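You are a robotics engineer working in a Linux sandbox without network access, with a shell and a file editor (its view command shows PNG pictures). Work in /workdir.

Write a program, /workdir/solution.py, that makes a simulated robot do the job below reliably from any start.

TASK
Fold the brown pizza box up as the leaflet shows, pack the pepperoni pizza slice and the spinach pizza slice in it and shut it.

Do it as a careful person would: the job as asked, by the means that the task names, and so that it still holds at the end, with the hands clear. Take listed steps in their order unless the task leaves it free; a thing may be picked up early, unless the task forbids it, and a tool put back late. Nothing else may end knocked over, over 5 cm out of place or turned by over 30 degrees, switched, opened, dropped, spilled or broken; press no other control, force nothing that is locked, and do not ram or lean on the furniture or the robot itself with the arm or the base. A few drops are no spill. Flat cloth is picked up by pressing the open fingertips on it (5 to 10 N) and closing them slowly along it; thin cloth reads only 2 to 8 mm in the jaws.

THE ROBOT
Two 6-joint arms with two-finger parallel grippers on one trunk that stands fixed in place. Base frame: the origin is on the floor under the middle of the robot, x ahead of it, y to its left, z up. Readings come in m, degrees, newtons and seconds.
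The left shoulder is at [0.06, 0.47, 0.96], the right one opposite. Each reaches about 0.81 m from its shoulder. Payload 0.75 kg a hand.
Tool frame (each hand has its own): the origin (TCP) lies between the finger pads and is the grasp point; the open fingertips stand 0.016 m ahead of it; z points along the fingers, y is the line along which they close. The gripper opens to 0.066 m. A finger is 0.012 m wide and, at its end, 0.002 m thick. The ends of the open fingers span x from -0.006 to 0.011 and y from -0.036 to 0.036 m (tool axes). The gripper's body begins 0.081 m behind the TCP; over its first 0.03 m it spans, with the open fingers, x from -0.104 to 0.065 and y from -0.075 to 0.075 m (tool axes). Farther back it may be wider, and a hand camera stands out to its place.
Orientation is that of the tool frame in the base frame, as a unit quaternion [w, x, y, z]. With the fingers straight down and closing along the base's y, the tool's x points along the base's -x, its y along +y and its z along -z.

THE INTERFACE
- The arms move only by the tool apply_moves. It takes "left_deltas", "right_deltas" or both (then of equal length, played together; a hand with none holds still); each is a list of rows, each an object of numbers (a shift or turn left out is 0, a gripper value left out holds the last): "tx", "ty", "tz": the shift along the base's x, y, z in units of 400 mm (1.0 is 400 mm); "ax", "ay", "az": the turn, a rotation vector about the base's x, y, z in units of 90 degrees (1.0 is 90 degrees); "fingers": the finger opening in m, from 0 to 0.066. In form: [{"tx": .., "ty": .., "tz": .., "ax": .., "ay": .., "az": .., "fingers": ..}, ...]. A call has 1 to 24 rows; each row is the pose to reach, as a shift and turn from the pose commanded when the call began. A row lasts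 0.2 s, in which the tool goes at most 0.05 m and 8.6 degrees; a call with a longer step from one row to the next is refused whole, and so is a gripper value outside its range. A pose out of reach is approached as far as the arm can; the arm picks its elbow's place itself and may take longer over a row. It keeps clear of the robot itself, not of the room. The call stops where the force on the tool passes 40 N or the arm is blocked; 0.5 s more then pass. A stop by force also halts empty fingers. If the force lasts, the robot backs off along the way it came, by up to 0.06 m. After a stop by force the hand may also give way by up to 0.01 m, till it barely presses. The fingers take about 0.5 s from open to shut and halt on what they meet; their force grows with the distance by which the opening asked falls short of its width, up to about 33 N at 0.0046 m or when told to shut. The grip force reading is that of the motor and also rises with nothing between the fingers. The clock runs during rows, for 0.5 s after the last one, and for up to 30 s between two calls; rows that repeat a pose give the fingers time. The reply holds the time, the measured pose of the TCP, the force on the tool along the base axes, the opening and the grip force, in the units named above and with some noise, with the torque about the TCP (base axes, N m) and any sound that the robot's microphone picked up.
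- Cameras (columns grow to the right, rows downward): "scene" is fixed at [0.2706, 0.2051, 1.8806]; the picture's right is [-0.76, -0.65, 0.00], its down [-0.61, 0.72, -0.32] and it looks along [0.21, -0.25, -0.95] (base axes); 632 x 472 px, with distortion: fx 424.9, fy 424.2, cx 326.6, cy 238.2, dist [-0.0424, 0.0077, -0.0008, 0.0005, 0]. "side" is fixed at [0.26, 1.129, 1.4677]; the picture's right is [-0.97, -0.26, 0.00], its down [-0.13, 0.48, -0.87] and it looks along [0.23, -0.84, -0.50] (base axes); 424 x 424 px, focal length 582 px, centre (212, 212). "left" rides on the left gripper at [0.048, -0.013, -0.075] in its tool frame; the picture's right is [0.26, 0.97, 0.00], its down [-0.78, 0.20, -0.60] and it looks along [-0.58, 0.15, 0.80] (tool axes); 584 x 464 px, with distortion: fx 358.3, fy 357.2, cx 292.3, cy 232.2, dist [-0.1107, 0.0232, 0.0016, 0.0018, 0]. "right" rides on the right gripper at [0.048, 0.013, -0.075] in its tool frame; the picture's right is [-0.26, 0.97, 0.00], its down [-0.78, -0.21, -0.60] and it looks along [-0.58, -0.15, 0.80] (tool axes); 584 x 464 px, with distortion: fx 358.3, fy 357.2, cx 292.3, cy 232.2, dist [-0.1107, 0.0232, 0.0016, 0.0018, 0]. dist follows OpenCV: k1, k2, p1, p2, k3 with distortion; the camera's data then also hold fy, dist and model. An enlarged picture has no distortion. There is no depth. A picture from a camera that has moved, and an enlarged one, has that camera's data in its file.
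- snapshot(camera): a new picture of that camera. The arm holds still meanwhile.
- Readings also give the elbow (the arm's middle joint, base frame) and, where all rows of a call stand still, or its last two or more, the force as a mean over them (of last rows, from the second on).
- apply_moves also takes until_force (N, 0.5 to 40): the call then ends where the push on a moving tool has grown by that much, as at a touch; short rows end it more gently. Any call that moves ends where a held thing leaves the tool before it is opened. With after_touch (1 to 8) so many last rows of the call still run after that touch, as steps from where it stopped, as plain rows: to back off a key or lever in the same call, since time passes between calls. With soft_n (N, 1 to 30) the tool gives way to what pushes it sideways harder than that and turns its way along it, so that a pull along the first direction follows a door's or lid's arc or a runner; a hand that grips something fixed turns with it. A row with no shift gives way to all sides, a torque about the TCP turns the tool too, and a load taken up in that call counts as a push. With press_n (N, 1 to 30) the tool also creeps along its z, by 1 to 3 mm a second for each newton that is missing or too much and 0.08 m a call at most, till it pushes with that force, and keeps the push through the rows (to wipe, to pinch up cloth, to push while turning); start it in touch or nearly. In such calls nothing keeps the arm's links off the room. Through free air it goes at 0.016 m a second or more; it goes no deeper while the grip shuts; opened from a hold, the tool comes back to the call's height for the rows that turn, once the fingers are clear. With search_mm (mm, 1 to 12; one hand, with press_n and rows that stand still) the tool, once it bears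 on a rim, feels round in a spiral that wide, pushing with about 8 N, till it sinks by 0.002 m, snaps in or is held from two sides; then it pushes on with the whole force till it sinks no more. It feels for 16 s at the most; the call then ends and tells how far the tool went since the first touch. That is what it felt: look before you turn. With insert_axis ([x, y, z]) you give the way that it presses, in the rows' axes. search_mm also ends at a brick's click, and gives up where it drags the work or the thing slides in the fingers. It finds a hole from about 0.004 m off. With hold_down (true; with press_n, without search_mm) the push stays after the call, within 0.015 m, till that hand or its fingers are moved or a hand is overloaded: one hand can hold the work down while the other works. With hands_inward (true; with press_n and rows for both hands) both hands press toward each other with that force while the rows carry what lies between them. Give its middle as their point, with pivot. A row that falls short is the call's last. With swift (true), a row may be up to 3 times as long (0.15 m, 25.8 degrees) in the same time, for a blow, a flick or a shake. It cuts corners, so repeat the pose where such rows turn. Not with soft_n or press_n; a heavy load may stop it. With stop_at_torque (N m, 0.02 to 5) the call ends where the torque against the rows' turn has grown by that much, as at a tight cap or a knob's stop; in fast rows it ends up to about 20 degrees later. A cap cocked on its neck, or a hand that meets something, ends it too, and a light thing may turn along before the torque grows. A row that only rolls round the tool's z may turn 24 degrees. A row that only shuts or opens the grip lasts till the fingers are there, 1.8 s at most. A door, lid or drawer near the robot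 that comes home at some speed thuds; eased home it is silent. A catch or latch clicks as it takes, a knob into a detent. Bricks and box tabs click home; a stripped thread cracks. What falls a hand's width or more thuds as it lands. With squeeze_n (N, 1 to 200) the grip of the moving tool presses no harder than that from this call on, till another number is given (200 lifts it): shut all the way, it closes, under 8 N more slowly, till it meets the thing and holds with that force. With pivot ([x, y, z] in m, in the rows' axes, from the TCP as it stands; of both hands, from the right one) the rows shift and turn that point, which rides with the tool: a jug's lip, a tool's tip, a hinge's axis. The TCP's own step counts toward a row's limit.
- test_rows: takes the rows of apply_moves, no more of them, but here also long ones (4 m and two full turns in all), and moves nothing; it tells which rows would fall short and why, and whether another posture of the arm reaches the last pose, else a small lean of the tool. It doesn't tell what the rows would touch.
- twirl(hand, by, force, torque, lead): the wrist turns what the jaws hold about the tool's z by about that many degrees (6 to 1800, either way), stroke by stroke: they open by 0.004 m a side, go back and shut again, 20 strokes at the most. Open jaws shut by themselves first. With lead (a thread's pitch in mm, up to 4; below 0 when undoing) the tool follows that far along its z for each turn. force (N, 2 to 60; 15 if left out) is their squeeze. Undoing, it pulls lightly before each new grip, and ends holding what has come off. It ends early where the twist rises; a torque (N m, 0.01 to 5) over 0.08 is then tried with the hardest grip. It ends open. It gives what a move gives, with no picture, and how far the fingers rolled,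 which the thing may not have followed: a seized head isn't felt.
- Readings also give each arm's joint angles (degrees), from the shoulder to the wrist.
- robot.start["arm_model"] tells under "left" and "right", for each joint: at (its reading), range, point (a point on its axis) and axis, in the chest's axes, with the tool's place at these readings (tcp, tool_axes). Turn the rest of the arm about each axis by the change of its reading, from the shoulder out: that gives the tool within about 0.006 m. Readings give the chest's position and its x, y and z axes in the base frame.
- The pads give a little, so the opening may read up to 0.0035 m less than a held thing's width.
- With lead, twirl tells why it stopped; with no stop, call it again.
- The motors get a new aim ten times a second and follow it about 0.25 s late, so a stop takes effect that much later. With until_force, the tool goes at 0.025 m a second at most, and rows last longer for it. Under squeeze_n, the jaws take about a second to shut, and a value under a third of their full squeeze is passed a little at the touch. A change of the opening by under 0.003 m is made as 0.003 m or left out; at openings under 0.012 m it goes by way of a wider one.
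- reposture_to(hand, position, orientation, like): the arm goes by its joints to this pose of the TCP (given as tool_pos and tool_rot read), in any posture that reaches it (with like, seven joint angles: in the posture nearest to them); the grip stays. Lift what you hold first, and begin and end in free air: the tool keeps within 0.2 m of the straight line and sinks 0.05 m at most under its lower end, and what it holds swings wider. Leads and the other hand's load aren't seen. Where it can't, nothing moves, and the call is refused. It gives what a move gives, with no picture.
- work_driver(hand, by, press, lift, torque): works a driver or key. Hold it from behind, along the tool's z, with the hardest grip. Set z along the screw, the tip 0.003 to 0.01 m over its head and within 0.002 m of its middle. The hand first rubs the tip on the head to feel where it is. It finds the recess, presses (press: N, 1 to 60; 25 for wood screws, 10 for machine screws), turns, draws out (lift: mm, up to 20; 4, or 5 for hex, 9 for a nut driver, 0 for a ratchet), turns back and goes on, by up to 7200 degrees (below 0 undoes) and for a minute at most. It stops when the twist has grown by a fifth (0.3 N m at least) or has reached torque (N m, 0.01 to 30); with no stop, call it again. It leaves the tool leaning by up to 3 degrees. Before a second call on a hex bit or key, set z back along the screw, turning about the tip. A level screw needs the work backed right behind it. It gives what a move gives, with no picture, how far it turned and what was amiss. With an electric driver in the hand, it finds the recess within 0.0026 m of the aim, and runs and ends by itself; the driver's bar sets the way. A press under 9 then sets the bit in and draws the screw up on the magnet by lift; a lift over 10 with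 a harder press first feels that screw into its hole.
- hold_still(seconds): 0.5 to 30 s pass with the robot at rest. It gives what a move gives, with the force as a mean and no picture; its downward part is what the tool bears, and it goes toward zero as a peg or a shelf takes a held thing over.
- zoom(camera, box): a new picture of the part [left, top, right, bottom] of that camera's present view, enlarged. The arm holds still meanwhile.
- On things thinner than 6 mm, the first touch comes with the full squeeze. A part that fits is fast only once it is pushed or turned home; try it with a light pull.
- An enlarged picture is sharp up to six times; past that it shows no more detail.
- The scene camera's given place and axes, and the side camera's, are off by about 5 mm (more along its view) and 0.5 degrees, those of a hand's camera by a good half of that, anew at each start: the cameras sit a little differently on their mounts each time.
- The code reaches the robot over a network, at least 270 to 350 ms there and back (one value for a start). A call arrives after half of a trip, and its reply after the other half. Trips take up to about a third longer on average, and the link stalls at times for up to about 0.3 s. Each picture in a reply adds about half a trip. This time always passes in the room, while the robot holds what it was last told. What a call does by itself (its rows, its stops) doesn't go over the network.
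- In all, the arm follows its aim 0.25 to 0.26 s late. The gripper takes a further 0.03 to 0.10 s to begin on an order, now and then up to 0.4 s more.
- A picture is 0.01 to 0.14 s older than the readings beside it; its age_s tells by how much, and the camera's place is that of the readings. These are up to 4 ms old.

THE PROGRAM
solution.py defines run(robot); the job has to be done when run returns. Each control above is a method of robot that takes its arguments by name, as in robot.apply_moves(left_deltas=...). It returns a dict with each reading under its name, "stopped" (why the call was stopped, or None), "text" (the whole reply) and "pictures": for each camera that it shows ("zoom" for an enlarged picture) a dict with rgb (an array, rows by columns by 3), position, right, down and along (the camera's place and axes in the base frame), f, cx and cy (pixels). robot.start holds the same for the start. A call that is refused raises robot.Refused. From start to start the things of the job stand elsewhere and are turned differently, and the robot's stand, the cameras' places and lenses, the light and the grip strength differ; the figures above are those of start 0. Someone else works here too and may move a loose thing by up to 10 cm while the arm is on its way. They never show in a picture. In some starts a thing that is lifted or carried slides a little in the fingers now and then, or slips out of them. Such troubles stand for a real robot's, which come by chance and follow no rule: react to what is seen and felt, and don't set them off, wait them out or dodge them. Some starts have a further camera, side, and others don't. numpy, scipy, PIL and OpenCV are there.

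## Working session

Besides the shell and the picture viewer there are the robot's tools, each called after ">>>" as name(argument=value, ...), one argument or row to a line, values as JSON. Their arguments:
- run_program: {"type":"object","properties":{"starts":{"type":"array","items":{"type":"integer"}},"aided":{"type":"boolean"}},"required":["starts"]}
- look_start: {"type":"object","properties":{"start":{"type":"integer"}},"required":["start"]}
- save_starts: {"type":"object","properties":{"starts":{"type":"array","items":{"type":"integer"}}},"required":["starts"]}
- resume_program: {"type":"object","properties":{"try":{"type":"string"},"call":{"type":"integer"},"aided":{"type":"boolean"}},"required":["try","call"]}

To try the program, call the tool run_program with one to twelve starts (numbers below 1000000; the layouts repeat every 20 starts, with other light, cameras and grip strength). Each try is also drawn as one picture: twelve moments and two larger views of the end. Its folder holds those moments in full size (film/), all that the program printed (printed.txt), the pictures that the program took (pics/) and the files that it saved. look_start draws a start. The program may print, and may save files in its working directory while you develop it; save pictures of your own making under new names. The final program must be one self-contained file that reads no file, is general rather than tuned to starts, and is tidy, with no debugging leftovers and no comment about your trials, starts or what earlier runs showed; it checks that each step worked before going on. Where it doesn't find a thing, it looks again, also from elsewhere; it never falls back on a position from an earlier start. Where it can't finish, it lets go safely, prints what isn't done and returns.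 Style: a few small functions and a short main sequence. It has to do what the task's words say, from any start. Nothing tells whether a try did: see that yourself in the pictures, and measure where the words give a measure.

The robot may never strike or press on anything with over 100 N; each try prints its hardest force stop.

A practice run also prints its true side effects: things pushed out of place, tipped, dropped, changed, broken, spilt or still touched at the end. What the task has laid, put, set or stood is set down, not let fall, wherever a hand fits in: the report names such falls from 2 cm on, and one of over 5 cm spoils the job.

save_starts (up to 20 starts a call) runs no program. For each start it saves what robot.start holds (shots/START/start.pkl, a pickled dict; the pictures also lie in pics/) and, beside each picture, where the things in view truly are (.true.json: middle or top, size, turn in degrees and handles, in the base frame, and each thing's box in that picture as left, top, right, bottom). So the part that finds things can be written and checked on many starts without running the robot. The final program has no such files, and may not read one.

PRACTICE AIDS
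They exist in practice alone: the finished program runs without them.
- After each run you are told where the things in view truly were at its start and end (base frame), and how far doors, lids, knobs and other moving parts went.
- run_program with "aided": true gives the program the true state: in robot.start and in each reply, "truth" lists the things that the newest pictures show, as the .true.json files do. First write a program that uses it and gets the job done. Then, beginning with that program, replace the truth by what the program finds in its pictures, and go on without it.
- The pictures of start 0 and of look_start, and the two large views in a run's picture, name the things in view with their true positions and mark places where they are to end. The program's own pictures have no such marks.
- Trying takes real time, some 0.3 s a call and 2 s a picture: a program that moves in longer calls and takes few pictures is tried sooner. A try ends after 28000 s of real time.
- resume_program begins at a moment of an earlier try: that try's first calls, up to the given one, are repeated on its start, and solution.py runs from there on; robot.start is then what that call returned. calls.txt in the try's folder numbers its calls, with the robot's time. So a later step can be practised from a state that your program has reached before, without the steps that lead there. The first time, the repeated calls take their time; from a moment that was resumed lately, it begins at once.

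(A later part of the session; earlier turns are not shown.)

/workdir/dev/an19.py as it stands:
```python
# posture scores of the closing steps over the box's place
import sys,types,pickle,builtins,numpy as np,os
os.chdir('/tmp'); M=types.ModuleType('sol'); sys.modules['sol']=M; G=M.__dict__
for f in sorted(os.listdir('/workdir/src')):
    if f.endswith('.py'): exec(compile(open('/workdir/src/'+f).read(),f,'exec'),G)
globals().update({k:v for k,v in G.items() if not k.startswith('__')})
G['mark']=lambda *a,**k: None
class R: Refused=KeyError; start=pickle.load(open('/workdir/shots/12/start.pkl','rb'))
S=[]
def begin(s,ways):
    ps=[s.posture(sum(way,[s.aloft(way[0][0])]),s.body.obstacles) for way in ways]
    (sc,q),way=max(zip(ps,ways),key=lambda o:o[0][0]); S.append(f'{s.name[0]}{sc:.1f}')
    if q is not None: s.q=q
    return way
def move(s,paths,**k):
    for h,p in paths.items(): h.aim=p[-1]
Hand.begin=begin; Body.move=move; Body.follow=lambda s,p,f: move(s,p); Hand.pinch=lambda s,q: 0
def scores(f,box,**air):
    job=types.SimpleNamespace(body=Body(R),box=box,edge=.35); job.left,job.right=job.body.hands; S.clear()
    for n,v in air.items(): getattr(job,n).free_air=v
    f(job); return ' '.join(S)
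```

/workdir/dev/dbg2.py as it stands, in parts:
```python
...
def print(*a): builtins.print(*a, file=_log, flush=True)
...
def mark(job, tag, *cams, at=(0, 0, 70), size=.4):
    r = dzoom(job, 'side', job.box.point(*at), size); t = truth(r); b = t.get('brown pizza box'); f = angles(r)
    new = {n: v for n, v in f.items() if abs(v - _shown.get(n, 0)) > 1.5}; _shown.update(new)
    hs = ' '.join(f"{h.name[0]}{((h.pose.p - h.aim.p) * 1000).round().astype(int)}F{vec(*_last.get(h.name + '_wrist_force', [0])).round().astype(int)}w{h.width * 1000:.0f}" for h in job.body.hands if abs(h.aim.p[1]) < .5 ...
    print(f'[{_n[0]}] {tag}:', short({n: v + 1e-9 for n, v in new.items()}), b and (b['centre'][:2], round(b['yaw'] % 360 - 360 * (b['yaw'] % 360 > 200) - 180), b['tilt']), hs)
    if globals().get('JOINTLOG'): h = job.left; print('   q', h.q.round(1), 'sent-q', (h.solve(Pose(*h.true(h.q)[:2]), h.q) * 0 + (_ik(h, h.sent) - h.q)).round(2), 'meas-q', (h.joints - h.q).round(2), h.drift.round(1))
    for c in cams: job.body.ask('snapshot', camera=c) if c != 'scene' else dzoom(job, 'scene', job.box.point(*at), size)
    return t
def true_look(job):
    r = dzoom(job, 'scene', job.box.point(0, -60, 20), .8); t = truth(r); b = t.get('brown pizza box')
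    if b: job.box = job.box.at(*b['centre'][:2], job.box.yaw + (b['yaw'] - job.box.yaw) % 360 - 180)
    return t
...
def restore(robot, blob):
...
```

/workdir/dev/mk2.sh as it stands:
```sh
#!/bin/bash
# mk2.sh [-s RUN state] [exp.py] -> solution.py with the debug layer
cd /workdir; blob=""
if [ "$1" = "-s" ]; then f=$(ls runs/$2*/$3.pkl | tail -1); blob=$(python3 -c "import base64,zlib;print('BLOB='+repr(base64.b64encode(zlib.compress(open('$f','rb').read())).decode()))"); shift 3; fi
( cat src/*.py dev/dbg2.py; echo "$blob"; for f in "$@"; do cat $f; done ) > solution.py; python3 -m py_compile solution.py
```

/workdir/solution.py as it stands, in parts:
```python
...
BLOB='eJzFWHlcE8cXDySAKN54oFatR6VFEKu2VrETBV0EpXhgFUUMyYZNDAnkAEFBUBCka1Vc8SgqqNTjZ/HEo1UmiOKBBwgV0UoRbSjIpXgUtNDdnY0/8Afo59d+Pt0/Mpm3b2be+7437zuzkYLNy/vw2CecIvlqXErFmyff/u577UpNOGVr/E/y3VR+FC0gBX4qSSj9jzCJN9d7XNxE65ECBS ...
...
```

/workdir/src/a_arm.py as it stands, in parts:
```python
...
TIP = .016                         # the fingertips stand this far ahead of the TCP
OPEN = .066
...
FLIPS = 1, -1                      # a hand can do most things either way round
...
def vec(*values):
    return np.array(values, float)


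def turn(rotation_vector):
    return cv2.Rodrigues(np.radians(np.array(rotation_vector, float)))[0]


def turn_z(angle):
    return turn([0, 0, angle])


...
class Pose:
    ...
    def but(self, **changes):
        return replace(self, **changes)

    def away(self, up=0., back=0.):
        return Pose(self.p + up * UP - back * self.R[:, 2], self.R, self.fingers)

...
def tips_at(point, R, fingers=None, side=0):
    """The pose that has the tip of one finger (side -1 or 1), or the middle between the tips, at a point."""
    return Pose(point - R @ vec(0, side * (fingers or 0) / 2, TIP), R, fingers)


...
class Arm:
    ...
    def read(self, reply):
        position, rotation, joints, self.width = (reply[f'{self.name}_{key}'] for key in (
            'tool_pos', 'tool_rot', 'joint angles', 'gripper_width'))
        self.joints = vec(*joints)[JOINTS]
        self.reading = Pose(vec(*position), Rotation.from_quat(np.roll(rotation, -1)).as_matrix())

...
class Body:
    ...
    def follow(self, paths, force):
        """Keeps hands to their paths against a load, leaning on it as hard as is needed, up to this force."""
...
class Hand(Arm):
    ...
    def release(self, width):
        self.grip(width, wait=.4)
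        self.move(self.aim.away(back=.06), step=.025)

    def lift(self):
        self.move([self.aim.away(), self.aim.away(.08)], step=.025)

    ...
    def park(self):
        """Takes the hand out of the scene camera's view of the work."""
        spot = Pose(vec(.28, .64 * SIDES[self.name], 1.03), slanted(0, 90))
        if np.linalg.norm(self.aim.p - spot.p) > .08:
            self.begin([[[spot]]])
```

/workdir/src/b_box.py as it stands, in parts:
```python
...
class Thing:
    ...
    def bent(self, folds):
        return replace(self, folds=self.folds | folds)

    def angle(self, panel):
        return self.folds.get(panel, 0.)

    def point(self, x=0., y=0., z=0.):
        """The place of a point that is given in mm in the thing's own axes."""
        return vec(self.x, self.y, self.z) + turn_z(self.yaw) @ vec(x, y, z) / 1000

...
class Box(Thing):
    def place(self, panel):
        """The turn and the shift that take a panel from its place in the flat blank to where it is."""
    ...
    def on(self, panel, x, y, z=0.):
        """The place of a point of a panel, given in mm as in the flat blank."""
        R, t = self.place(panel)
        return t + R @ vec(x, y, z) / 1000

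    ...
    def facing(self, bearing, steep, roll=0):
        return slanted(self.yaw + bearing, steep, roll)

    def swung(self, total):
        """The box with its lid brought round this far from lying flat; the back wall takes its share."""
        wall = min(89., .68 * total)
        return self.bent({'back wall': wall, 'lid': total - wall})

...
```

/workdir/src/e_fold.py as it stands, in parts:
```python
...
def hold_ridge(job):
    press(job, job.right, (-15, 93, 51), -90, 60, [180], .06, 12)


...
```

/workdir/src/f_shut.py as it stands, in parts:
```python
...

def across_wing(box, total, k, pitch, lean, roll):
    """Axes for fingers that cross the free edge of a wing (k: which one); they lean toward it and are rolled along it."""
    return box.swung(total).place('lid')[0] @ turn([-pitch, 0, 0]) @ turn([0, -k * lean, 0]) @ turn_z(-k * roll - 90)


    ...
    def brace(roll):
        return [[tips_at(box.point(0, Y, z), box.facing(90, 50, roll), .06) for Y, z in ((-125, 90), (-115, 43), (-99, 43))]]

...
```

View /workdir/pics/m.png

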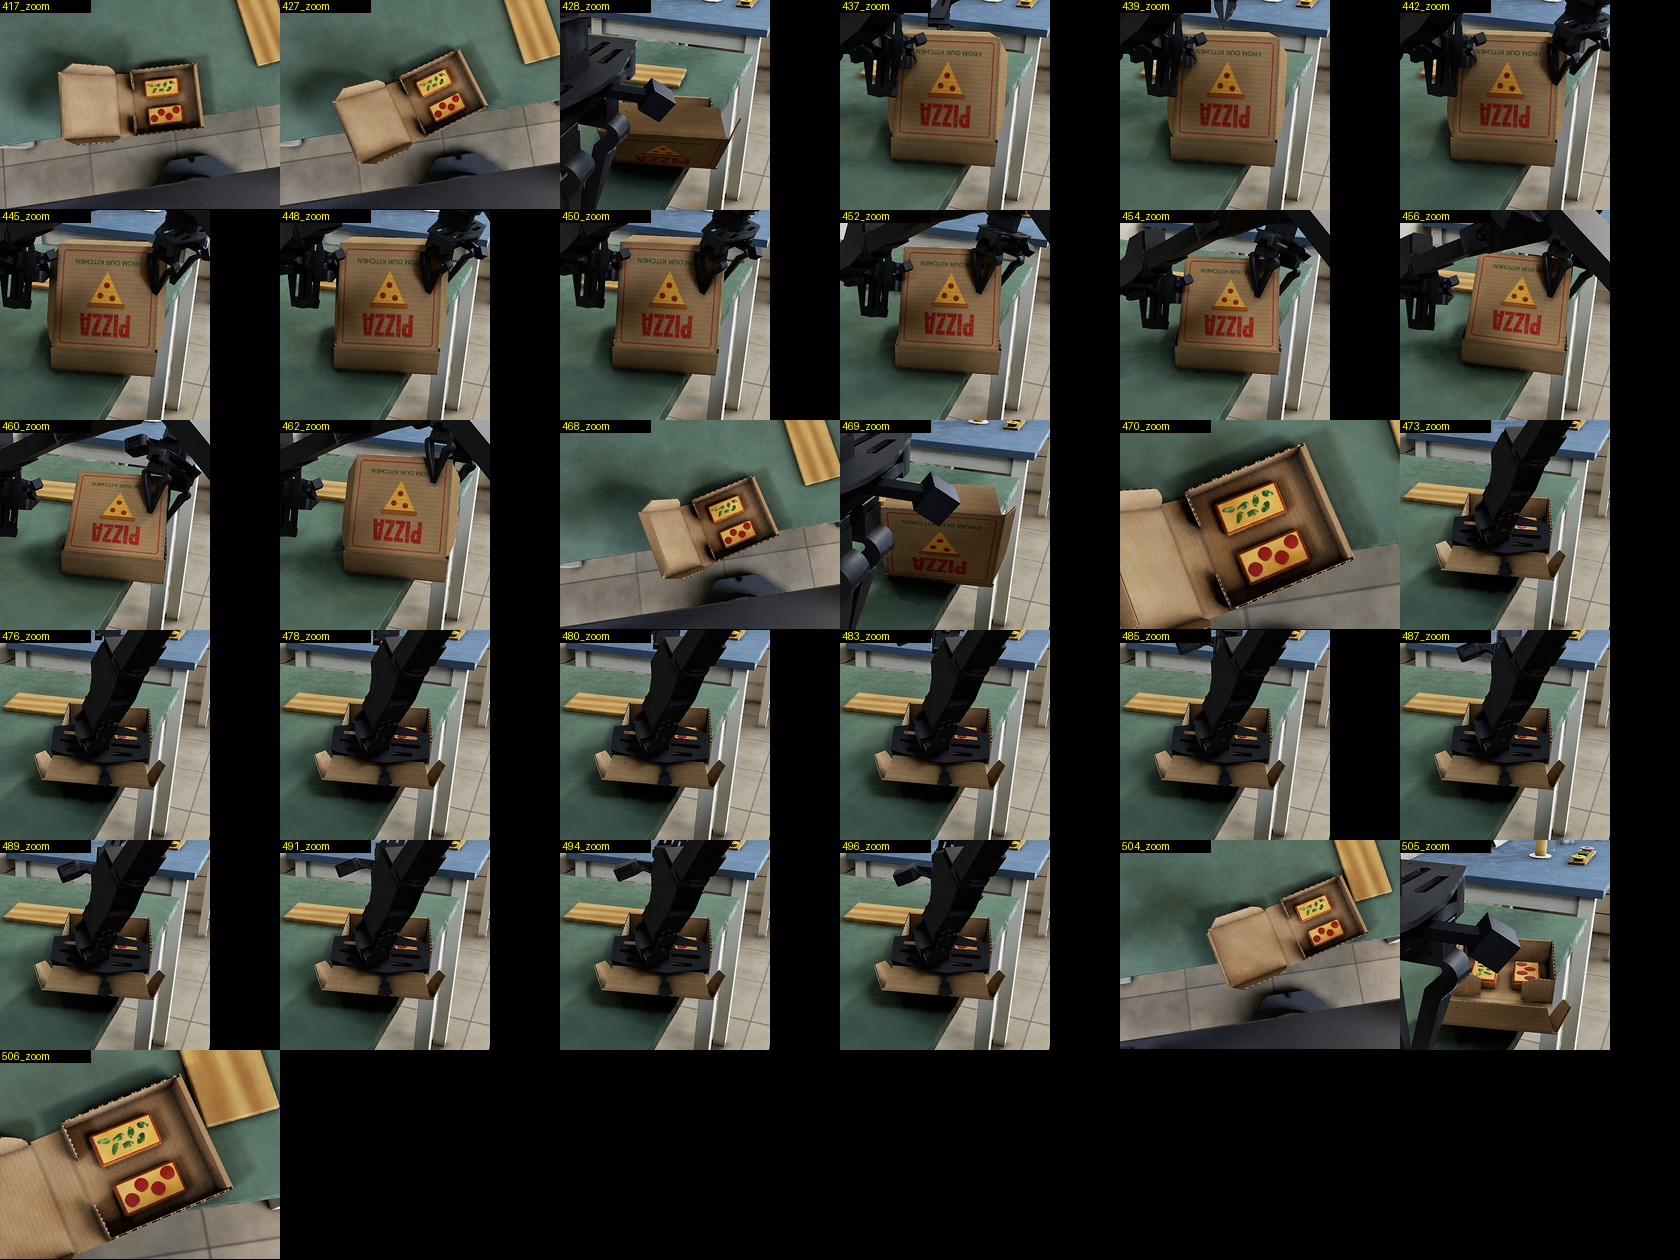

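```bash
cd /workdir && python3 - <<'E'
s=open('/workdir/src/f_shut.py').read()
i=s.index('def across_wing')
s=s[:i]+'''def at_lid(box, total, point, pitch, lean, roll):
    """A point of the swung lid (mm: across, from its hinge, inward), and tool axes that are turned from its normal."""
    box, (X, along, depth) = box.swung(total), point
    return box.on('lid', X, -144.8 - along, depth), box.place('lid')[0] @ turn([-pitch, 0, 0]) @ turn([0, lean, 0]) @ turn_z(roll)


def far_way(box, flip):
    """Shut fingers swing the lid over, go round its far wing and press that in by its free edge."""
    def pose(total, X, depth):
        pitch, lean = np.clip(total - 40, 15, np.interp(total, (120, 157), (30, 45))) + 90 - total, np.interp(total, (60, 120), (0, 22))
        return tips_at(*at_lid(box, total, (X, 138, depth), pitch, lean, 90 - 90 * flip), 0.)

    rest = box.angle('back wall') + box.angle('lid')
    under = pose(rest, -60, -25)
    return ([under.away(back=.06), under] + [pose(total, -60, -4) for total in np.linspace(rest, 120, 7)],
            [pose(120, X, depth) for X, depth in ((-60, -15), (-118, -5), (-116, 25), (-112, 49))],
            [pose(total, -89, 49) for total in LOWERING], [pose(LOWERING[-1], -104, 45)])


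def near_way(box, flip):
    """One finger holds the lid down all along, while the other presses in the near wing and then the flap."""
    def pose(total, X, along, depth=-4, pitch=52, roll=58, opening=OPEN):
        lean = -min(15, (90 - roll) / 2)
        return tips_at(*at_lid(box, total, (X, along, depth), pitch, lean, -roll - 90 * flip), opening, -flip)

    low, beside = LOWERING[-1], pose(120, 122, 105, -16)
    return ([beside.but(p=beside.p + turn_z(box.yaw) @ vec(0, .08, 0)), beside, pose(120, 78, 105, -16), pose(120, 78, 105)],
            [pose(total, 51, 105) for total in LOWERING], [pose(low, 51, 105, roll=35)],
            [pose(low, 62, 168, -6, roll=35), pose(low, 62, 168, -6, 37, 90), pose(low, 15, 168, -6, 37, 90)],
            [pose(total, 15, along, -4, 37, 90, .042) for total, along in ((low, 168), (low, 154), (low, 141), (163, 141), (169, 141), (173, 141))] +
            [pose(174, 15, 143, -3, 20, 90, .045), pose(177, 15, 150, -2, 5, 90, .055), pose(180, 15, 150, 0, 0, 90, .055)])


LOWERING = 120, 128, 136, 144, 151, 157


def tuck_wings(job, far, near):
    """Clasps the lid by its wings, as hard as it takes to fold them in, and lowers it so that they go inside the side walls."""
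    left, right, across = job.left, job.right, turn_z(job.box.yaw)[:, 0]

    def clasp(stages, force):
        downs = [2 * job.box.swung(total).place('lid')[0][:, 2] for total in LOWERING]
        job.body.move({left: [far[i].but(push=force * across) for i in stages],
                       right: [near[i].but(push=downs[i] - force * across) for i in stages]}, step=.005, wait=.4)
        mark(job, f'clasp {stages} {force}')
        return (right.pose.p - right.aim.p - left.pose.p + left.aim.p) @ across

    for force in (3, 4.5, 6, 7.5, 9):
        if clasp([0], force) < .004:
            break
    for i in range(1, len(LOWERING)):
        clasp([i], force)


def shut(job):
    """Swings the lid over, tucks the wings and the flap in, and presses it home."""
    box, left, right = job.box, job.left, job.right
    hold_ridge(job)
    swing, round_wing, far, off_far = left.begin([far_way(box, flip) for flip in FLIPS])
    left.move(swing, step=.02, wait=.4); mark(job, 'swung')
    right.move([right.aim.away(), right.aim.away(.02, .06).but(fingers=0), right.aim.away(.02, .12).but(fingers=0)])
    astride, near, off_near, round_flap, home = right.begin([near_way(box, flip) for flip in FLIPS])
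    right.move(astride, step=.015)
    left.move(round_wing, step=.015); mark(job, 'beside')
    tuck_wings(job, far, near)
    job.body.move({left: off_far, right: off_near}, step=.004, degrees=3); mark(job, 'unclasped')
    left.release(0)
    [brace] = left.begin([[[tips_at(box.point(15, Y, z), box.facing(90, 50, roll), .06) for Y, z in ((-135, 90), (-125, 41), (-98, 41))]]
                          for roll in (0, 180)])
    left.move(brace, step=.015); mark(job, 'braced')
    for pose in round_flap:
        right.move(pose, step=.01, degrees=4); mark(job, 'round')
    for pose in home:
        job.body.follow({left: brace[-1:], right: [pose]}, 10); mark(job, f'{left.aim.push.round(1)} {right.aim.push.round(1)}')
    right.lift()
    left.release(.06)
    job.box = box.swung(179)
'''
open('/workdir/src/f_shut.py','w').write(s)
E
cat > /tmp/t.py <<'E'
exec(open('/workdir/dev/an19.py').read())
F={'back wall':28,'lid':18}
b=Box(.4,.05,-180).bent(F)
for T,p in [(120,near_way(b,1)[1][0]),(120,near_way(b,-1)[1][0]),(157,near_way(b,-1)[2][0]),(157,near_way(b,-1)[3][0]),(157,near_way(b,-1)[3][1]),(157,near_way(b,-1)[4][2]),(120,far_way(b,1)[2][0])]:
    Rl,t=b.swung(T).place('lid'); print([((p.p+p.R@vec(0,s*p.fingers/2,TIP)-t)@Rl*1000*[1,-1,1]-[0,144.8,0]).round() for s in (1,-1)],(Rl.T@p.R).T.round(2).tolist())
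for yaw in (-168,-162,-156):
  print(yaw,' | '.join(f'{y}: '+scores(shut,Box(.42,y,yaw).bent(F),left=1.0,right=.93) for y in (0,.02,.04,.06)))
E
python3 /tmp/t.py
cat > dev/e33.py <<'E'
def run(robot):
    job=restore(robot,BLOB)
    shut(job); job.left.park(); job.right.park(); true_look(job); mark(job,'end','scene')
E
dev/mk2.sh -s 059 s14 dev/e33.py && python3 dev/mock2.py v; head -30 runs/059*/calls.txt | cut -c1-100; grep -c . runs/059*/calls.txt
```

```text
[array([ 85., 132.,  46.]), array([ 51., 105.,  -4.])] [[-0.82, -0.5, 0.28], [0.51, -0.41, 0.75], [-0.26, 0.76, 0.59]]
[array([ 51., 105.,  -4.]), array([ 85., 132.,  46.])] [[0.82, 0.5, -0.28], [-0.51, 0.41, -0.75], [-0.26, 0.76, 0.59]]
[array([ 51., 105.,  -4.]), array([103., 117.,  34.])] [[0.55, 0.62, -0.55], [-0.79, 0.19, -0.58], [-0.26, 0.76, 0.59]]
[array([ 62., 168.,  -6.]), array([114., 180.,  32.])] [[0.55, 0.62, -0.55], [-0.79, 0.19, -0.58], [-0.26, 0.76, 0.59]]
[array([ 62., 168.,  -6.]), array([ 62., 221.,  34.])] [[1.0, -0.0, 0.0], [0.0, 0.8, -0.6], [0.0, 0.6, 0.8]]
[array([ 15., 141.,  -4.]), array([ 15., 175.,  21.])] [[1.0, -0.0, 0.0], [0.0, 0.8, -0.6], [0.0, 0.6, 0.8]]
[array([-89., 138.,  49.]), array([-89., 138.,  49.])] [[0.93, 0.0, -0.37], [-0.0, 1.0, -0.0], [0.37, -0.0, 0.93]]
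-168 0: r1.8 l-inf r1.2 l1.7 | 0.02: r1.8 l-inf r1.2 l1.7 | 0.04: r1.8 l-inf r0.8 l1.7 | 0.06: r1.8 l0.5 r-inf l1.7
-162 0: r1.8 l-inf r1.2 l1.2 | 0.02: r1.8 l0.7 r1.3 l1.2 | 0.04: r1.8 l1.6 r1.2 l1.2 | 0.06: r1.8 l1.7 r0.7 l1.3
-156 0: r1.8 l1.3 r1.4 l0.8 | 0.02: r1.8 l1.4 r1.4 l0.8 | 0.04: r1.8 l1.4 r1.5 l0.8 | 0.06: r1.8 l1.5 r1.1 l0.9
posture press hold_ridge right [1.8] [35. 38. 63. 33. 71. 99.]
posture shut run left [0.6, 0.5] [-14.  -1. 135.  82.  78. -42.]
posture shut run right [-inf, 1.3] [ 67.  22.  85. -15.  69.  87.]
posture shut run left [1.2, 1.2] [ 35.  -3. 114.  37.  42. -59.]
posture park run left [1.8] [-38. -16. 112.   1.  84. -36.]
posture park run right [1.9] [-39. -16. 112.   2.  82. -39.]
mock ok [42, 297] 3 s
1 2.7 s reposture_to
2 3.0 s snapshot
3 5.8 s reposture_to
4 8.5 s reposture_to
5 8.8 s snapshot
6 10.7 s reposture_to
7 12.9 s apply_moves
8 14.4 s apply_moves
9 15.9 s apply_moves
10 17.3 s apply_moves
11 18.8 s apply_moves
12 20.9 s apply_moves
13 22.3 s apply_moves
14 22.6 s zoom
15 23.1 s zoom
16 24.5 s apply_moves
17 26.9 s reposture_to
18 28.3 s apply_moves
19 30.4 s apply_moves
20 34.5 s apply_moves
21 40.2 s apply_moves
22 43.1 s apply_moves
23 44.5 s apply_moves
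24 46.0 s apply_moves
25 47.8 s apply_moves
26 53.5 s apply_moves
27 57.5 s apply_moves
28 57.8 s zoom
29 61.8 s apply_moves
30 63.3 s apply_moves
443
```

```bash
cd /workdir; ls; wc -l src/*.py; cat dev/mk2.sh; cat dev/l.sh; cat dev/e33.py; cat dev/s12.py
```

```text
__pycache__
dev
pics
runs
shots
solution.py
src
start0
  321 src/a_arm.py
  114 src/b_box.py
  155 src/c_sight.py
    6 src/d_job.py
  220 src/e_fold.py
  102 src/f_shut.py
  918 total
#!/bin/bash
# mk2.sh [-s RUN state] [exp.py] -> solution.py with the debug layer
cd /workdir; blob=""
if [ "$1" = "-s" ]; then f=$(ls runs/$2*/$3.pkl | tail -1); blob=$(python3 -c "import base64,zlib;print('BLOB='+repr(base64.b64encode(zlib.compress(open('$f','rb').read())).decode()))"); shift 3; fi
( cat src/*.py dev/dbg2.py; echo "$blob"; for f in "$@"; do cat $f; done ) > solution.py; python3 -m py_compile solution.py
#!/bin/bash
cd /workdir; d=$(ls -dt runs/* | head -1); f=$(find $d -name log.txt); if [ -n "$1" ]; then sed -E "s/ ($1)=[-0-9.]+//g" $f; else cat $f; fi
def run(robot):
    job=restore(robot,BLOB)
    shut(job); job.left.park(); job.right.park(); true_look(job); mark(job,'end','scene')
FL={'left': [0.36, 0.51, -0.48, -0.64, -0.85, -0.74, -2.79, 0.82, 1.75, -0.39, 0.39, -1.37, 1.48, -0.54, -0.01, 0.27, 0.06], 'right': [0.7, 0.79, 0.05, -2.39, 0.28, 0.84, 2.34, 2.56, 2.47, 0.1, -0.4, 2.59, -0.1, 1.92, -0.05, 0.32, 0.01]}
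CAMS={'scene': {'position': [0.2638, 0.0245, 1.9425], 'right': [-0.1488, -0.9889, 0.0], 'down': [-0.9663, 0.1454, -0.2123], 'along': [0.2099, -0.0316, -0.9772], 'f': 590.1, 'cx': 326.6, 'cy': 238.2, 'fy': 589.1, 'dist': [-0.0424, 0.0077, -0.0008, 0.0005, 0.0], 'model': 'radial', 'age_s': 0.077}, 'right': {'position': [0.2691, -0.7155, 1.0952], 'right': [0.2565, 0.9664, 0.0133], 'down': [0.7887, -0.2173, 0.5752], 'along': [0.5587, -0.1371, -0.8179], 'f': 358.3, 'cx': 292.3, 'cy': 232.2, 'fy': 357.2, 'dist': [-0.1107, 0.0232, 0.0016, 0.0018, 0.0], 'model': 'radial', 'age_s': 0.039}, 'left': {'position': [0.2797, 0.1207, 1.0774], 'right': [-0.2557, 0.9666, 0.0174], 'down': [0.7818, 0.1962, 0.5919], 'along': [0.5688, 0.165, -0.8058], 'f': 358.3, 'cx': 292.3, 'cy': 232.2, 'fy': 357.2, 'dist': [-0.1107, 0.0232, 0.0016, 0.0018, 0.0], 'model': 'radial', 'age_s': 0.046}, 'side': {'position': [0.1618, 0.8284, 1.1904], 'right': [-0.9105, -0.4134, 0.0], 'down': [-0.1782, 0.3924, -0.9024], 'along': [0.3731, -0.8216, -0.4309], 'f': 473.8, 'cx': 212.0, 'cy': 212.0, 'age_s': 0.084}}
MODEL={'left': {'at': [51.53, 14.76, 0.0, 81.55, -0.02, 84.71, 51.39], 'range': [[-175.0, 175.0], [-104.0, 70.0], [0.0, 0.0], [2.0, 178.0], [-175.0, 175.0], [-105.0, 126.0], [-175.0, 175.0]], 'point': [[0.06, 0.47, -0.0481], [0.06, 0.47, 0.0], [0.06, 0.47, 0.0], [0.1434, 0.3651, 0.2749], [0.267, 0.2094, 0.253], [0.3288, 0.1316, 0.242], [0.3277, 0.1331, 0.1373]], 'axis': [[0.0, 0.0, -1.0], [0.783, 0.6221, 0.0], [0.0, 0.0, 0.0], [0.783, 0.6221, 0.0], [-0.6183, 0.7782, 0.1098], [0.783, 0.622, 0.0004], [0.0106, -0.0141, 0.9998]], 'slides': [False, False, False, False, False, False, False], 'tcp': [0.3268, 0.1344, 0.0423], 'tool_axes': [[-1.0, 0.0018, 0.0099], [0.0019, 0.9999, 0.014], [-0.0098, 0.0141, -0.9999]]},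 'right': {'at': [-45.04, 2.07, 0.0, 95.2, -0.16, 84.39, -44.95], 'range': [[-175.0, 175.0], [-104.0, 70.0], [0.0, 0.0], [2.0, 178.0], [-175.0, 175.0], [-105.0, 126.0], [-175.0, 175.0]], 'point': [[0.06, -0.47, -0.048], [0.06, -0.47, 0.0], [0.06, -0.47, 0.0], [0.1097, -0.5198, 0.2977], [0.2499, -0.6602, 0.2723], [0.32, -0.7304, 0.2597], [0.3176, -0.7284, 0.155]], 'axis': [[0.0, 0.0, 1.0], [0.7076, 0.7066, 0.0], [0.0, 0.0, 0.0], [0.7076, 0.7066, 0.0], [0.7009, -0.7019, -0.1266], [0.7074, 0.7068, -0.0028], [-0.0224, 0.0185, -0.9996]], 'slides': [False, False, False, False, False, False, False], 'tcp': [0.3156, -0.7267, 0.06], 'tool_axes': [[-0.9998, 0.0019, 0.0217], [0.0023, 0.9998, 0.0184], [-0.0216, 0.0185, -0.9996]]}}
def job12(robot):
    robot.start['arm_model']=MODEL; _cams.update(CAMS); job=Job(robot)
    for h in job.body.hands: h.flaws=vec(*FL[h.name]); h.restart(h.width)
    return job
```

```bash
cd /workdir; cat src/a_arm.py
```

```text
"""Folds the pizza box, packs the two slices in it and shuts it."""
import re
from dataclasses import dataclass, field, replace

import cv2
import numpy as np
from scipy.ndimage import gaussian_filter, map_coordinates
from scipy.optimize import least_squares
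from scipy.spatial.transform import Rotation

TABLE = .74                        # height of the table top
TIP = .016                         # the fingertips stand this far ahead of the TCP
OPEN = .066
SET = 4                            # seconds that a crease needs to set
UP = np.array([0., 0, 1])
SIDES = {'left': 1, 'right': -1}
FLIPS = 1, -1                      # a hand can do most things either way round


class Failed(Exception):
    """A step that did not work."""


# ---------------------------------------------------------------- geometry (metres and degrees)

def vec(*values):
    return np.array(values, float)


def turn(rotation_vector):
    return cv2.Rodrigues(np.radians(np.array(rotation_vector, float)))[0]


def turn_z(angle):
    return turn([0, 0, angle])


def angle_of(R):
    return np.degrees(Rotation.from_matrix(R).as_rotvec())


def frame(z, y):
    """The tool's axes, from the way that the fingers point and the line along which they close."""
    z = z / np.linalg.norm(z)
    y = y - z * (y @ z)
    y = y / np.linalg.norm(y)
    return np.c_[np.cross(y, z), y, z]


def slanted(bearing, steep, roll=0):
    """Fingers that point down toward a bearing; unrolled, they are side by side."""
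    return turn_z(bearing) @ turn([0, 90 + steep, 0]) @ turn_z(roll)


@dataclass(frozen=True)
class Pose:
    """An aim for a hand: the TCP, the tool's axes, the opening (None keeps it) and the force to lean on with."""
    p: np.ndarray
    R: np.ndarray
    fingers: float = None
    push: np.ndarray = field(default_factory=lambda: np.zeros(3))

    def but(self, **changes):
        return replace(self, **changes)

    def away(self, up=0., back=0.):
        return Pose(self.p + up * UP - back * self.R[:, 2], self.R, self.fingers)

    def toward(self, other, share):
        return Pose(self.p + share * (other.p - self.p), turn(share * angle_of(other.R @ self.R.T)) @ self.R,
                    other.fingers, self.push + share * (other.push - self.push))

    def steps_to(self, other, step, degrees):
        return int(np.ceil(max(np.linalg.norm(other.p - self.p) / step, np.linalg.norm(other.push - self.push) / 3,
                               np.linalg.norm(angle_of(other.R @ self.R.T)) / degrees, .01)))


def tips_at(point, R, fingers=None, side=0):
    """The pose that has the tip of one finger (side -1 or 1), or the middle between the tips, at a point."""
    return Pose(point - R @ vec(0, side * (fingers or 0) / 2, TIP), R, fingers)


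# ---------------------------------------------------------------- the arms

JOINTS = [0, 1, 3, 4, 5, 6]
STIFFNESS = vec(72, 220, 170, 60, 65, 12)      # N m per radian
SAG = vec(0, 2.3, 1.7, 2, 1, 0)                # degrees for each metre of the hand's lever
LAG = vec([.12, .15, .35, .2, .22, .15], [0, 1.4, .35, .5, .6, 0])    # friction: degrees, and more by the lever
# How far off the readings may be: joints (degrees), shoulder (mm, degrees), camera mount (mm, degrees).
FLAWS = vec(1.2, .8, .8, 2.5, 2.5, 2.5, 12, 12, 4, .5, .5, 3, 3, 3, .4, .4, .4)
HULL = vec(*[(x, y, z) for z in (-.081, -.111) for x, w in ((.02, .075), (-.02, .075), (-.104, .025)) for y in (w, -w)],
           (.062, 0, -.065), (.035, 0, -.2), (-.035, 0, -.2), (0, .035, -.2), (0, -.035, -.2))
TRUNK = vec([-1, -1, 0], [.184, 1, .839])
WRISTS = [(0, bend, roll) for bend in (50, -50) for roll in (100, -100)] + \
         [(twist, bend, 0) for bend in (50, -50) for twist in (90, -90)]


class Arm:
    """One arm: where its hand truly is, and what to tell the soft joints so that it comes to a pose."""

    def __init__(self, name, start):
        model = start['arm_model'][name]
        self.name, self.flaws = name, np.zeros(len(FLAWS))
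        self.axis, self.point, self.zero, self.range = (vec(*model[key])[JOINTS] for key in ('axis', 'point', 'at', 'range'))
        self.axis /= np.linalg.norm(self.axis, axis=1)[:, None]
        self.point += start['chest position']
        self.tool = vec(*model['tcp']) + start['chest position'], Rotation.from_matrix(vec(*model['tool_axes']).T).as_matrix()
        self.read(start)
        self.sent = self.reading
        self.restart(self.width)

    def read(self, reply):
        position, rotation, joints, self.width = (reply[f'{self.name}_{key}'] for key in (
            'tool_pos', 'tool_rot', 'joint angles', 'gripper_width'))
        self.joints = vec(*joints)[JOINTS]
        self.reading = Pose(vec(*position), Rotation.from_quat(np.roll(rotation, -1)).as_matrix())

    def restart(self, fingers):
        """Takes the present pose for the aim."""
        self.aim, self.q, self.drift = self.pose.but(fingers=fingers), self.joints.copy(), np.zeros(6)

    @property
    def pose(self):
        p, R, _ = self.true(self.joints)
        return Pose(p + self.reading.p - self.chain(self.joints)[0], R)

    def chain(self, q):
        """The TCP, the tool's axes and their change per degree of each joint, as the robot reckons them."""
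        R, t, axes, points = np.eye(3), np.zeros(3), [], []
        for axis, point, angle in zip(self.axis, self.point, q - self.zero):
            axes.append(R @ axis)
            points.append(R @ point + t)
            Q = turn(axis * angle)
            t, R = t + R @ (point - Q @ point), R @ Q
        p = R @ self.tool[0] + t
        return p, R @ self.tool[1], np.c_[np.radians(np.cross(axes, p - points)), axes].T

    def true(self, q):
        p, R, J = self.chain(q + self.flaws[:6])
        Q, shoulder = turn([*self.flaws[9:11], 0]), self.point[1]
        return shoulder + Q @ (p - shoulder) + self.flaws[6:9] / 1000, Q @ R, J

    def solve(self, pose, q):
        """The joint angles near q for a pose, or None where it is out of reach."""
        weight, (low, high) = vec(1, 1, 1, .003, .003, .003), self.range.T
        for _ in range(30):
            p, R, J = self.true(q)
            miss, J = np.r_[pose.p - p, angle_of(pose.R @ R.T)] * weight, J * weight[:, None]
            if np.linalg.norm(miss) < 1e-4:
                break
            step = np.linalg.solve(J.T @ J + 2e-8 * np.eye(6), J.T @ miss)
            q = np.clip(q + step * min(1, 20 / abs(step).max()), low, high)
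        return q if np.linalg.norm(miss) < .001 else None

    def command(self, pose):
        """The pose to send, allowing for the joints' offsets, sag and friction and for the push that is wanted."""
        q = self.solve(pose, self.q)
        if q is None:
            raise Failed(f'the {self.name} hand does not reach {pose.p.round(2)}')
        self.drift, self.q = np.clip(self.drift + (q - self.q) / .15, -1, 1), q
        J = np.degrees(self.chain(q)[2][:3])
        lead = SAG * J[2] + (LAG[0] + LAG[1] * abs(J[2])) * self.drift + np.degrees(J.T @ pose.push / STIFFNESS)
        return Pose(*self.chain(np.clip(q + lead, *self.range.T))[:2], pose.fingers)

    def shortfall(self):
        """The force that would take the hand the rest of the way to its aim."""
        J = np.degrees(self.chain(self.q)[2][:3])
        return np.linalg.solve(J / STIFFNESS @ J.T, self.aim.p - self.pose.p)

    def posture(self, path, obstacles):
        """How well the arm can follow a path, and the joint angles to begin it with (None if it cannot)."""
        poses, best = path[:1], (-np.inf, None)
        for a, b in zip(path, path[1:]):
            n = a.steps_to(b, .04, 8)
            poses += [a.toward(b, (i + 1) / n) for i in range(n)]
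        body = np.vstack([pose.p + HULL @ pose.R.T for pose in poses])
        if any(((body > low) & (body < high)).all(1).any() for low, high in obstacles):
            return best
        wrist = poses[0].p - .2 * poses[0].R[:, 2] - self.point[1]
        swing = np.degrees(np.arctan2(wrist[1], wrist[0]) - np.arctan2(-self.axis[1, 0], self.axis[1, 1]))
        for seed in WRISTS:
            track = [np.r_[self.zero[0] + swing * self.axis[0, 2], 30, 80, seed]]
            for pose in poses:
                track.append(self.solve(pose, track[-1]))
                if track[-1] is None:
                    break
            else:
                track = vec(*track[1:])
                room = np.minimum(track - self.range[:, 0], self.range[:, 1] - track).min(0) / [10, 3, 3, 12, 6, 12]
                calm = 25 / (1 + abs(np.diff(track, axis=0, prepend=track[:1])).max())
                score = min(room.min(), calm, 2) - abs(track[0] - self.q).sum() / 2000
                best = max(best, (score, track[0]), key=lambda option: option[0])
        return best

    def row(self, pose):
        values = np.r_[(pose.p - self.sent.p) / .4, angle_of(pose.R @ self.sent.R.T) / 90]
        row = dict(zip(('tx', 'ty', 'tz', 'ax', 'ay', 'az'), values.tolist()))
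        return row if pose.fingers is None else row | {'fingers': float(np.clip(pose.fingers, 0, OPEN))}


class Body:
    """The link to the robot, and what its two hands have in common."""

    def __init__(self, robot):
        self.robot, self.heard = robot, ''
        self.hands = Hand('left', self), Hand('right', self)
        self.obstacles = [TRUNK]

    def ask(self, control, **arguments):
        try:
            return getattr(self.robot, control)(**arguments)
        except self.robot.Refused as refusal:
            raise Failed(f'the robot refused {control}: {refusal}')

    def call(self, control, sent, **arguments):
        """Runs a control that leaves the hands with these commands, unless it is stopped; tells why it was."""
        reply = self.ask(control, **arguments)
        for hand in self.hands:
            hand.read(reply)
            hand.sent = hand.reading if reply['stopped'] else sent.get(hand, hand.sent)
        self.heard += ' '.join(re.findall('heard:.*', reply['text']))
        return reply['stopped']

    def move(self, paths, step=.03, degrees=6, wait=0., squeeze=None):
        """Moves hands together through their lists of poses, and waits at the end for some seconds."""
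        rows = []
        for aims in zip(*paths.values()):
            legs = [(hand, hand.aim, aim) for hand, aim in zip(paths, aims)]
            n = max(old.steps_to(new, step, degrees) for _, old, new in legs)
            rows += [{hand: hand.command(old.toward(new, (i + 1) / n)) for hand, old, new in legs} for i in range(n)]
            for hand, old, new in legs:
                hand.aim = new.but(fingers=old.fingers) if new.fingers is None else new
        self.play(rows + rows[-1:] * round(wait / .2), {'squeeze_n': squeeze} if squeeze else {})

    def follow(self, paths, force):
        """Keeps hands to their paths against a load, leaning on it as hard as is needed, up to this force."""
        pushes = {hand: hand.aim.push for hand in paths}
        for aims in zip(*paths.values()):
            for _ in range(3):
                self.move({hand: [aim.but(push=pushes[hand])] for hand, aim in zip(paths, aims)}, step=.005)
                for hand in paths:
                    push = pushes[hand] + .7 * hand.shortfall()
                    pushes[hand] = push * force / max(force, np.linalg.norm(push))
                if all(np.linalg.norm(hand.aim.p - hand.pose.p) < .003 for hand in paths):
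                    break

    def play(self, rows, options):
        """Sends rows of poses. Card that slides in the fingers stops a call and slackens both arms: then it goes on."""
        idle, slides = {}, 0
        while rows:
            last, part = {hand: hand.sent for hand in rows[0] | idle}, []
            while rows and len(part) < 24:
                row = idle | rows[0]
                n = max(last[hand].steps_to(row[hand], .047, 8.2) for hand in row)
                last = {hand: last[hand].toward(row[hand], 1 / n) for hand in row}
                part.append(last)
                rows = rows[n == 1:]
            commands = {hand: hand.sent.but(fingers=None) for hand in self.hands} | last
            deltas = {f'{hand.name}_deltas': [hand.row(row[hand]) for row in part] for hand in last}
            stop = self.call('apply_moves', commands, **deltas, **options)
            if stop and ('held thing' not in stop or slides > 8):
                raise Failed(f'a move was stopped: {stop}')
            if stop:
                idle, slides, rows = commands, slides + 1, part[int(re.search(r'\d+', stop)[0]) - 1:] + rows


class Hand(Arm):
    """Moves one arm along paths of true poses."""

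    def __init__(self, name, body):
        super().__init__(name, body.robot.start)
        self.body, self.free_air = body, TABLE + .15

    def move(self, path, **how):
        self.body.move({self: path if isinstance(path, list) else [path]}, **how)

    def grip(self, width, squeeze=None, wait=.8):
        """Sets the fingers where the hand is, and gives the opening that they come to."""
        self.move(self.aim.but(fingers=width), squeeze=squeeze, wait=wait)
        return self.width

    def pinch(self, squeeze):
        if not .001 < self.grip(0, squeeze, wait=1.2) < .015:
            raise Failed(f'the {self.name} hand missed the card')

    def release(self, width):
        self.grip(width, wait=.4)
        self.move(self.aim.away(back=.06), step=.025)

    def lift(self):
        self.move([self.aim.away(), self.aim.away(.08)], step=.025)

    def aloft(self, pose):
        return pose.away(max(0, self.free_air - pose.p[2]))

    def rise(self):
        """Goes straight up toward free air, as far as the arm reaches."""
        for up in np.arange(self.free_air - self.aim.p[2], .005, -.02):
            if self.solve(self.aim.away(up), self.q) is not None:
                return self.move(self.aim.away(up))

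    def begin(self, ways):
        """Of several ways to do a thing, each a list of paths, takes the one that suits the arm and goes above its start."""
        postures = [self.posture(sum(way, [self.aloft(way[0][0])]), self.body.obstacles) for way in ways]
        (_, q), way = max(zip(postures, ways), key=lambda option: option[0][0])
        if q is None:
            raise Failed(f'the {self.name} hand has no way to {way[0][0].p.round(2)}')
        self.rise()
        p, R, _ = self.chain(q)
        stop = self.body.call('reposture_to', {self: Pose(p, R)}, hand=self.name, position=p.tolist(), like=np.insert(q, 2, 0).tolist(),
                              orientation=np.roll(Rotation.from_matrix(R).as_quat(), 1).tolist())
        if stop:
            raise Failed(f'the {self.name} arm was stopped on its way: {stop}')
        self.aim, self.q, self.drift = self.aloft(way[0][0]).but(fingers=self.aim.fingers), q, np.sign(q - self.q)
        return way

    def park(self):
        """Takes the hand out of the scene camera's view of the work."""
        spot = Pose(vec(.28, .64 * SIDES[self.name], 1.03), slanted(0, 90))
        if np.linalg.norm(self.aim.p - spot.p) > .08:
            self.begin([[[spot]]])
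```

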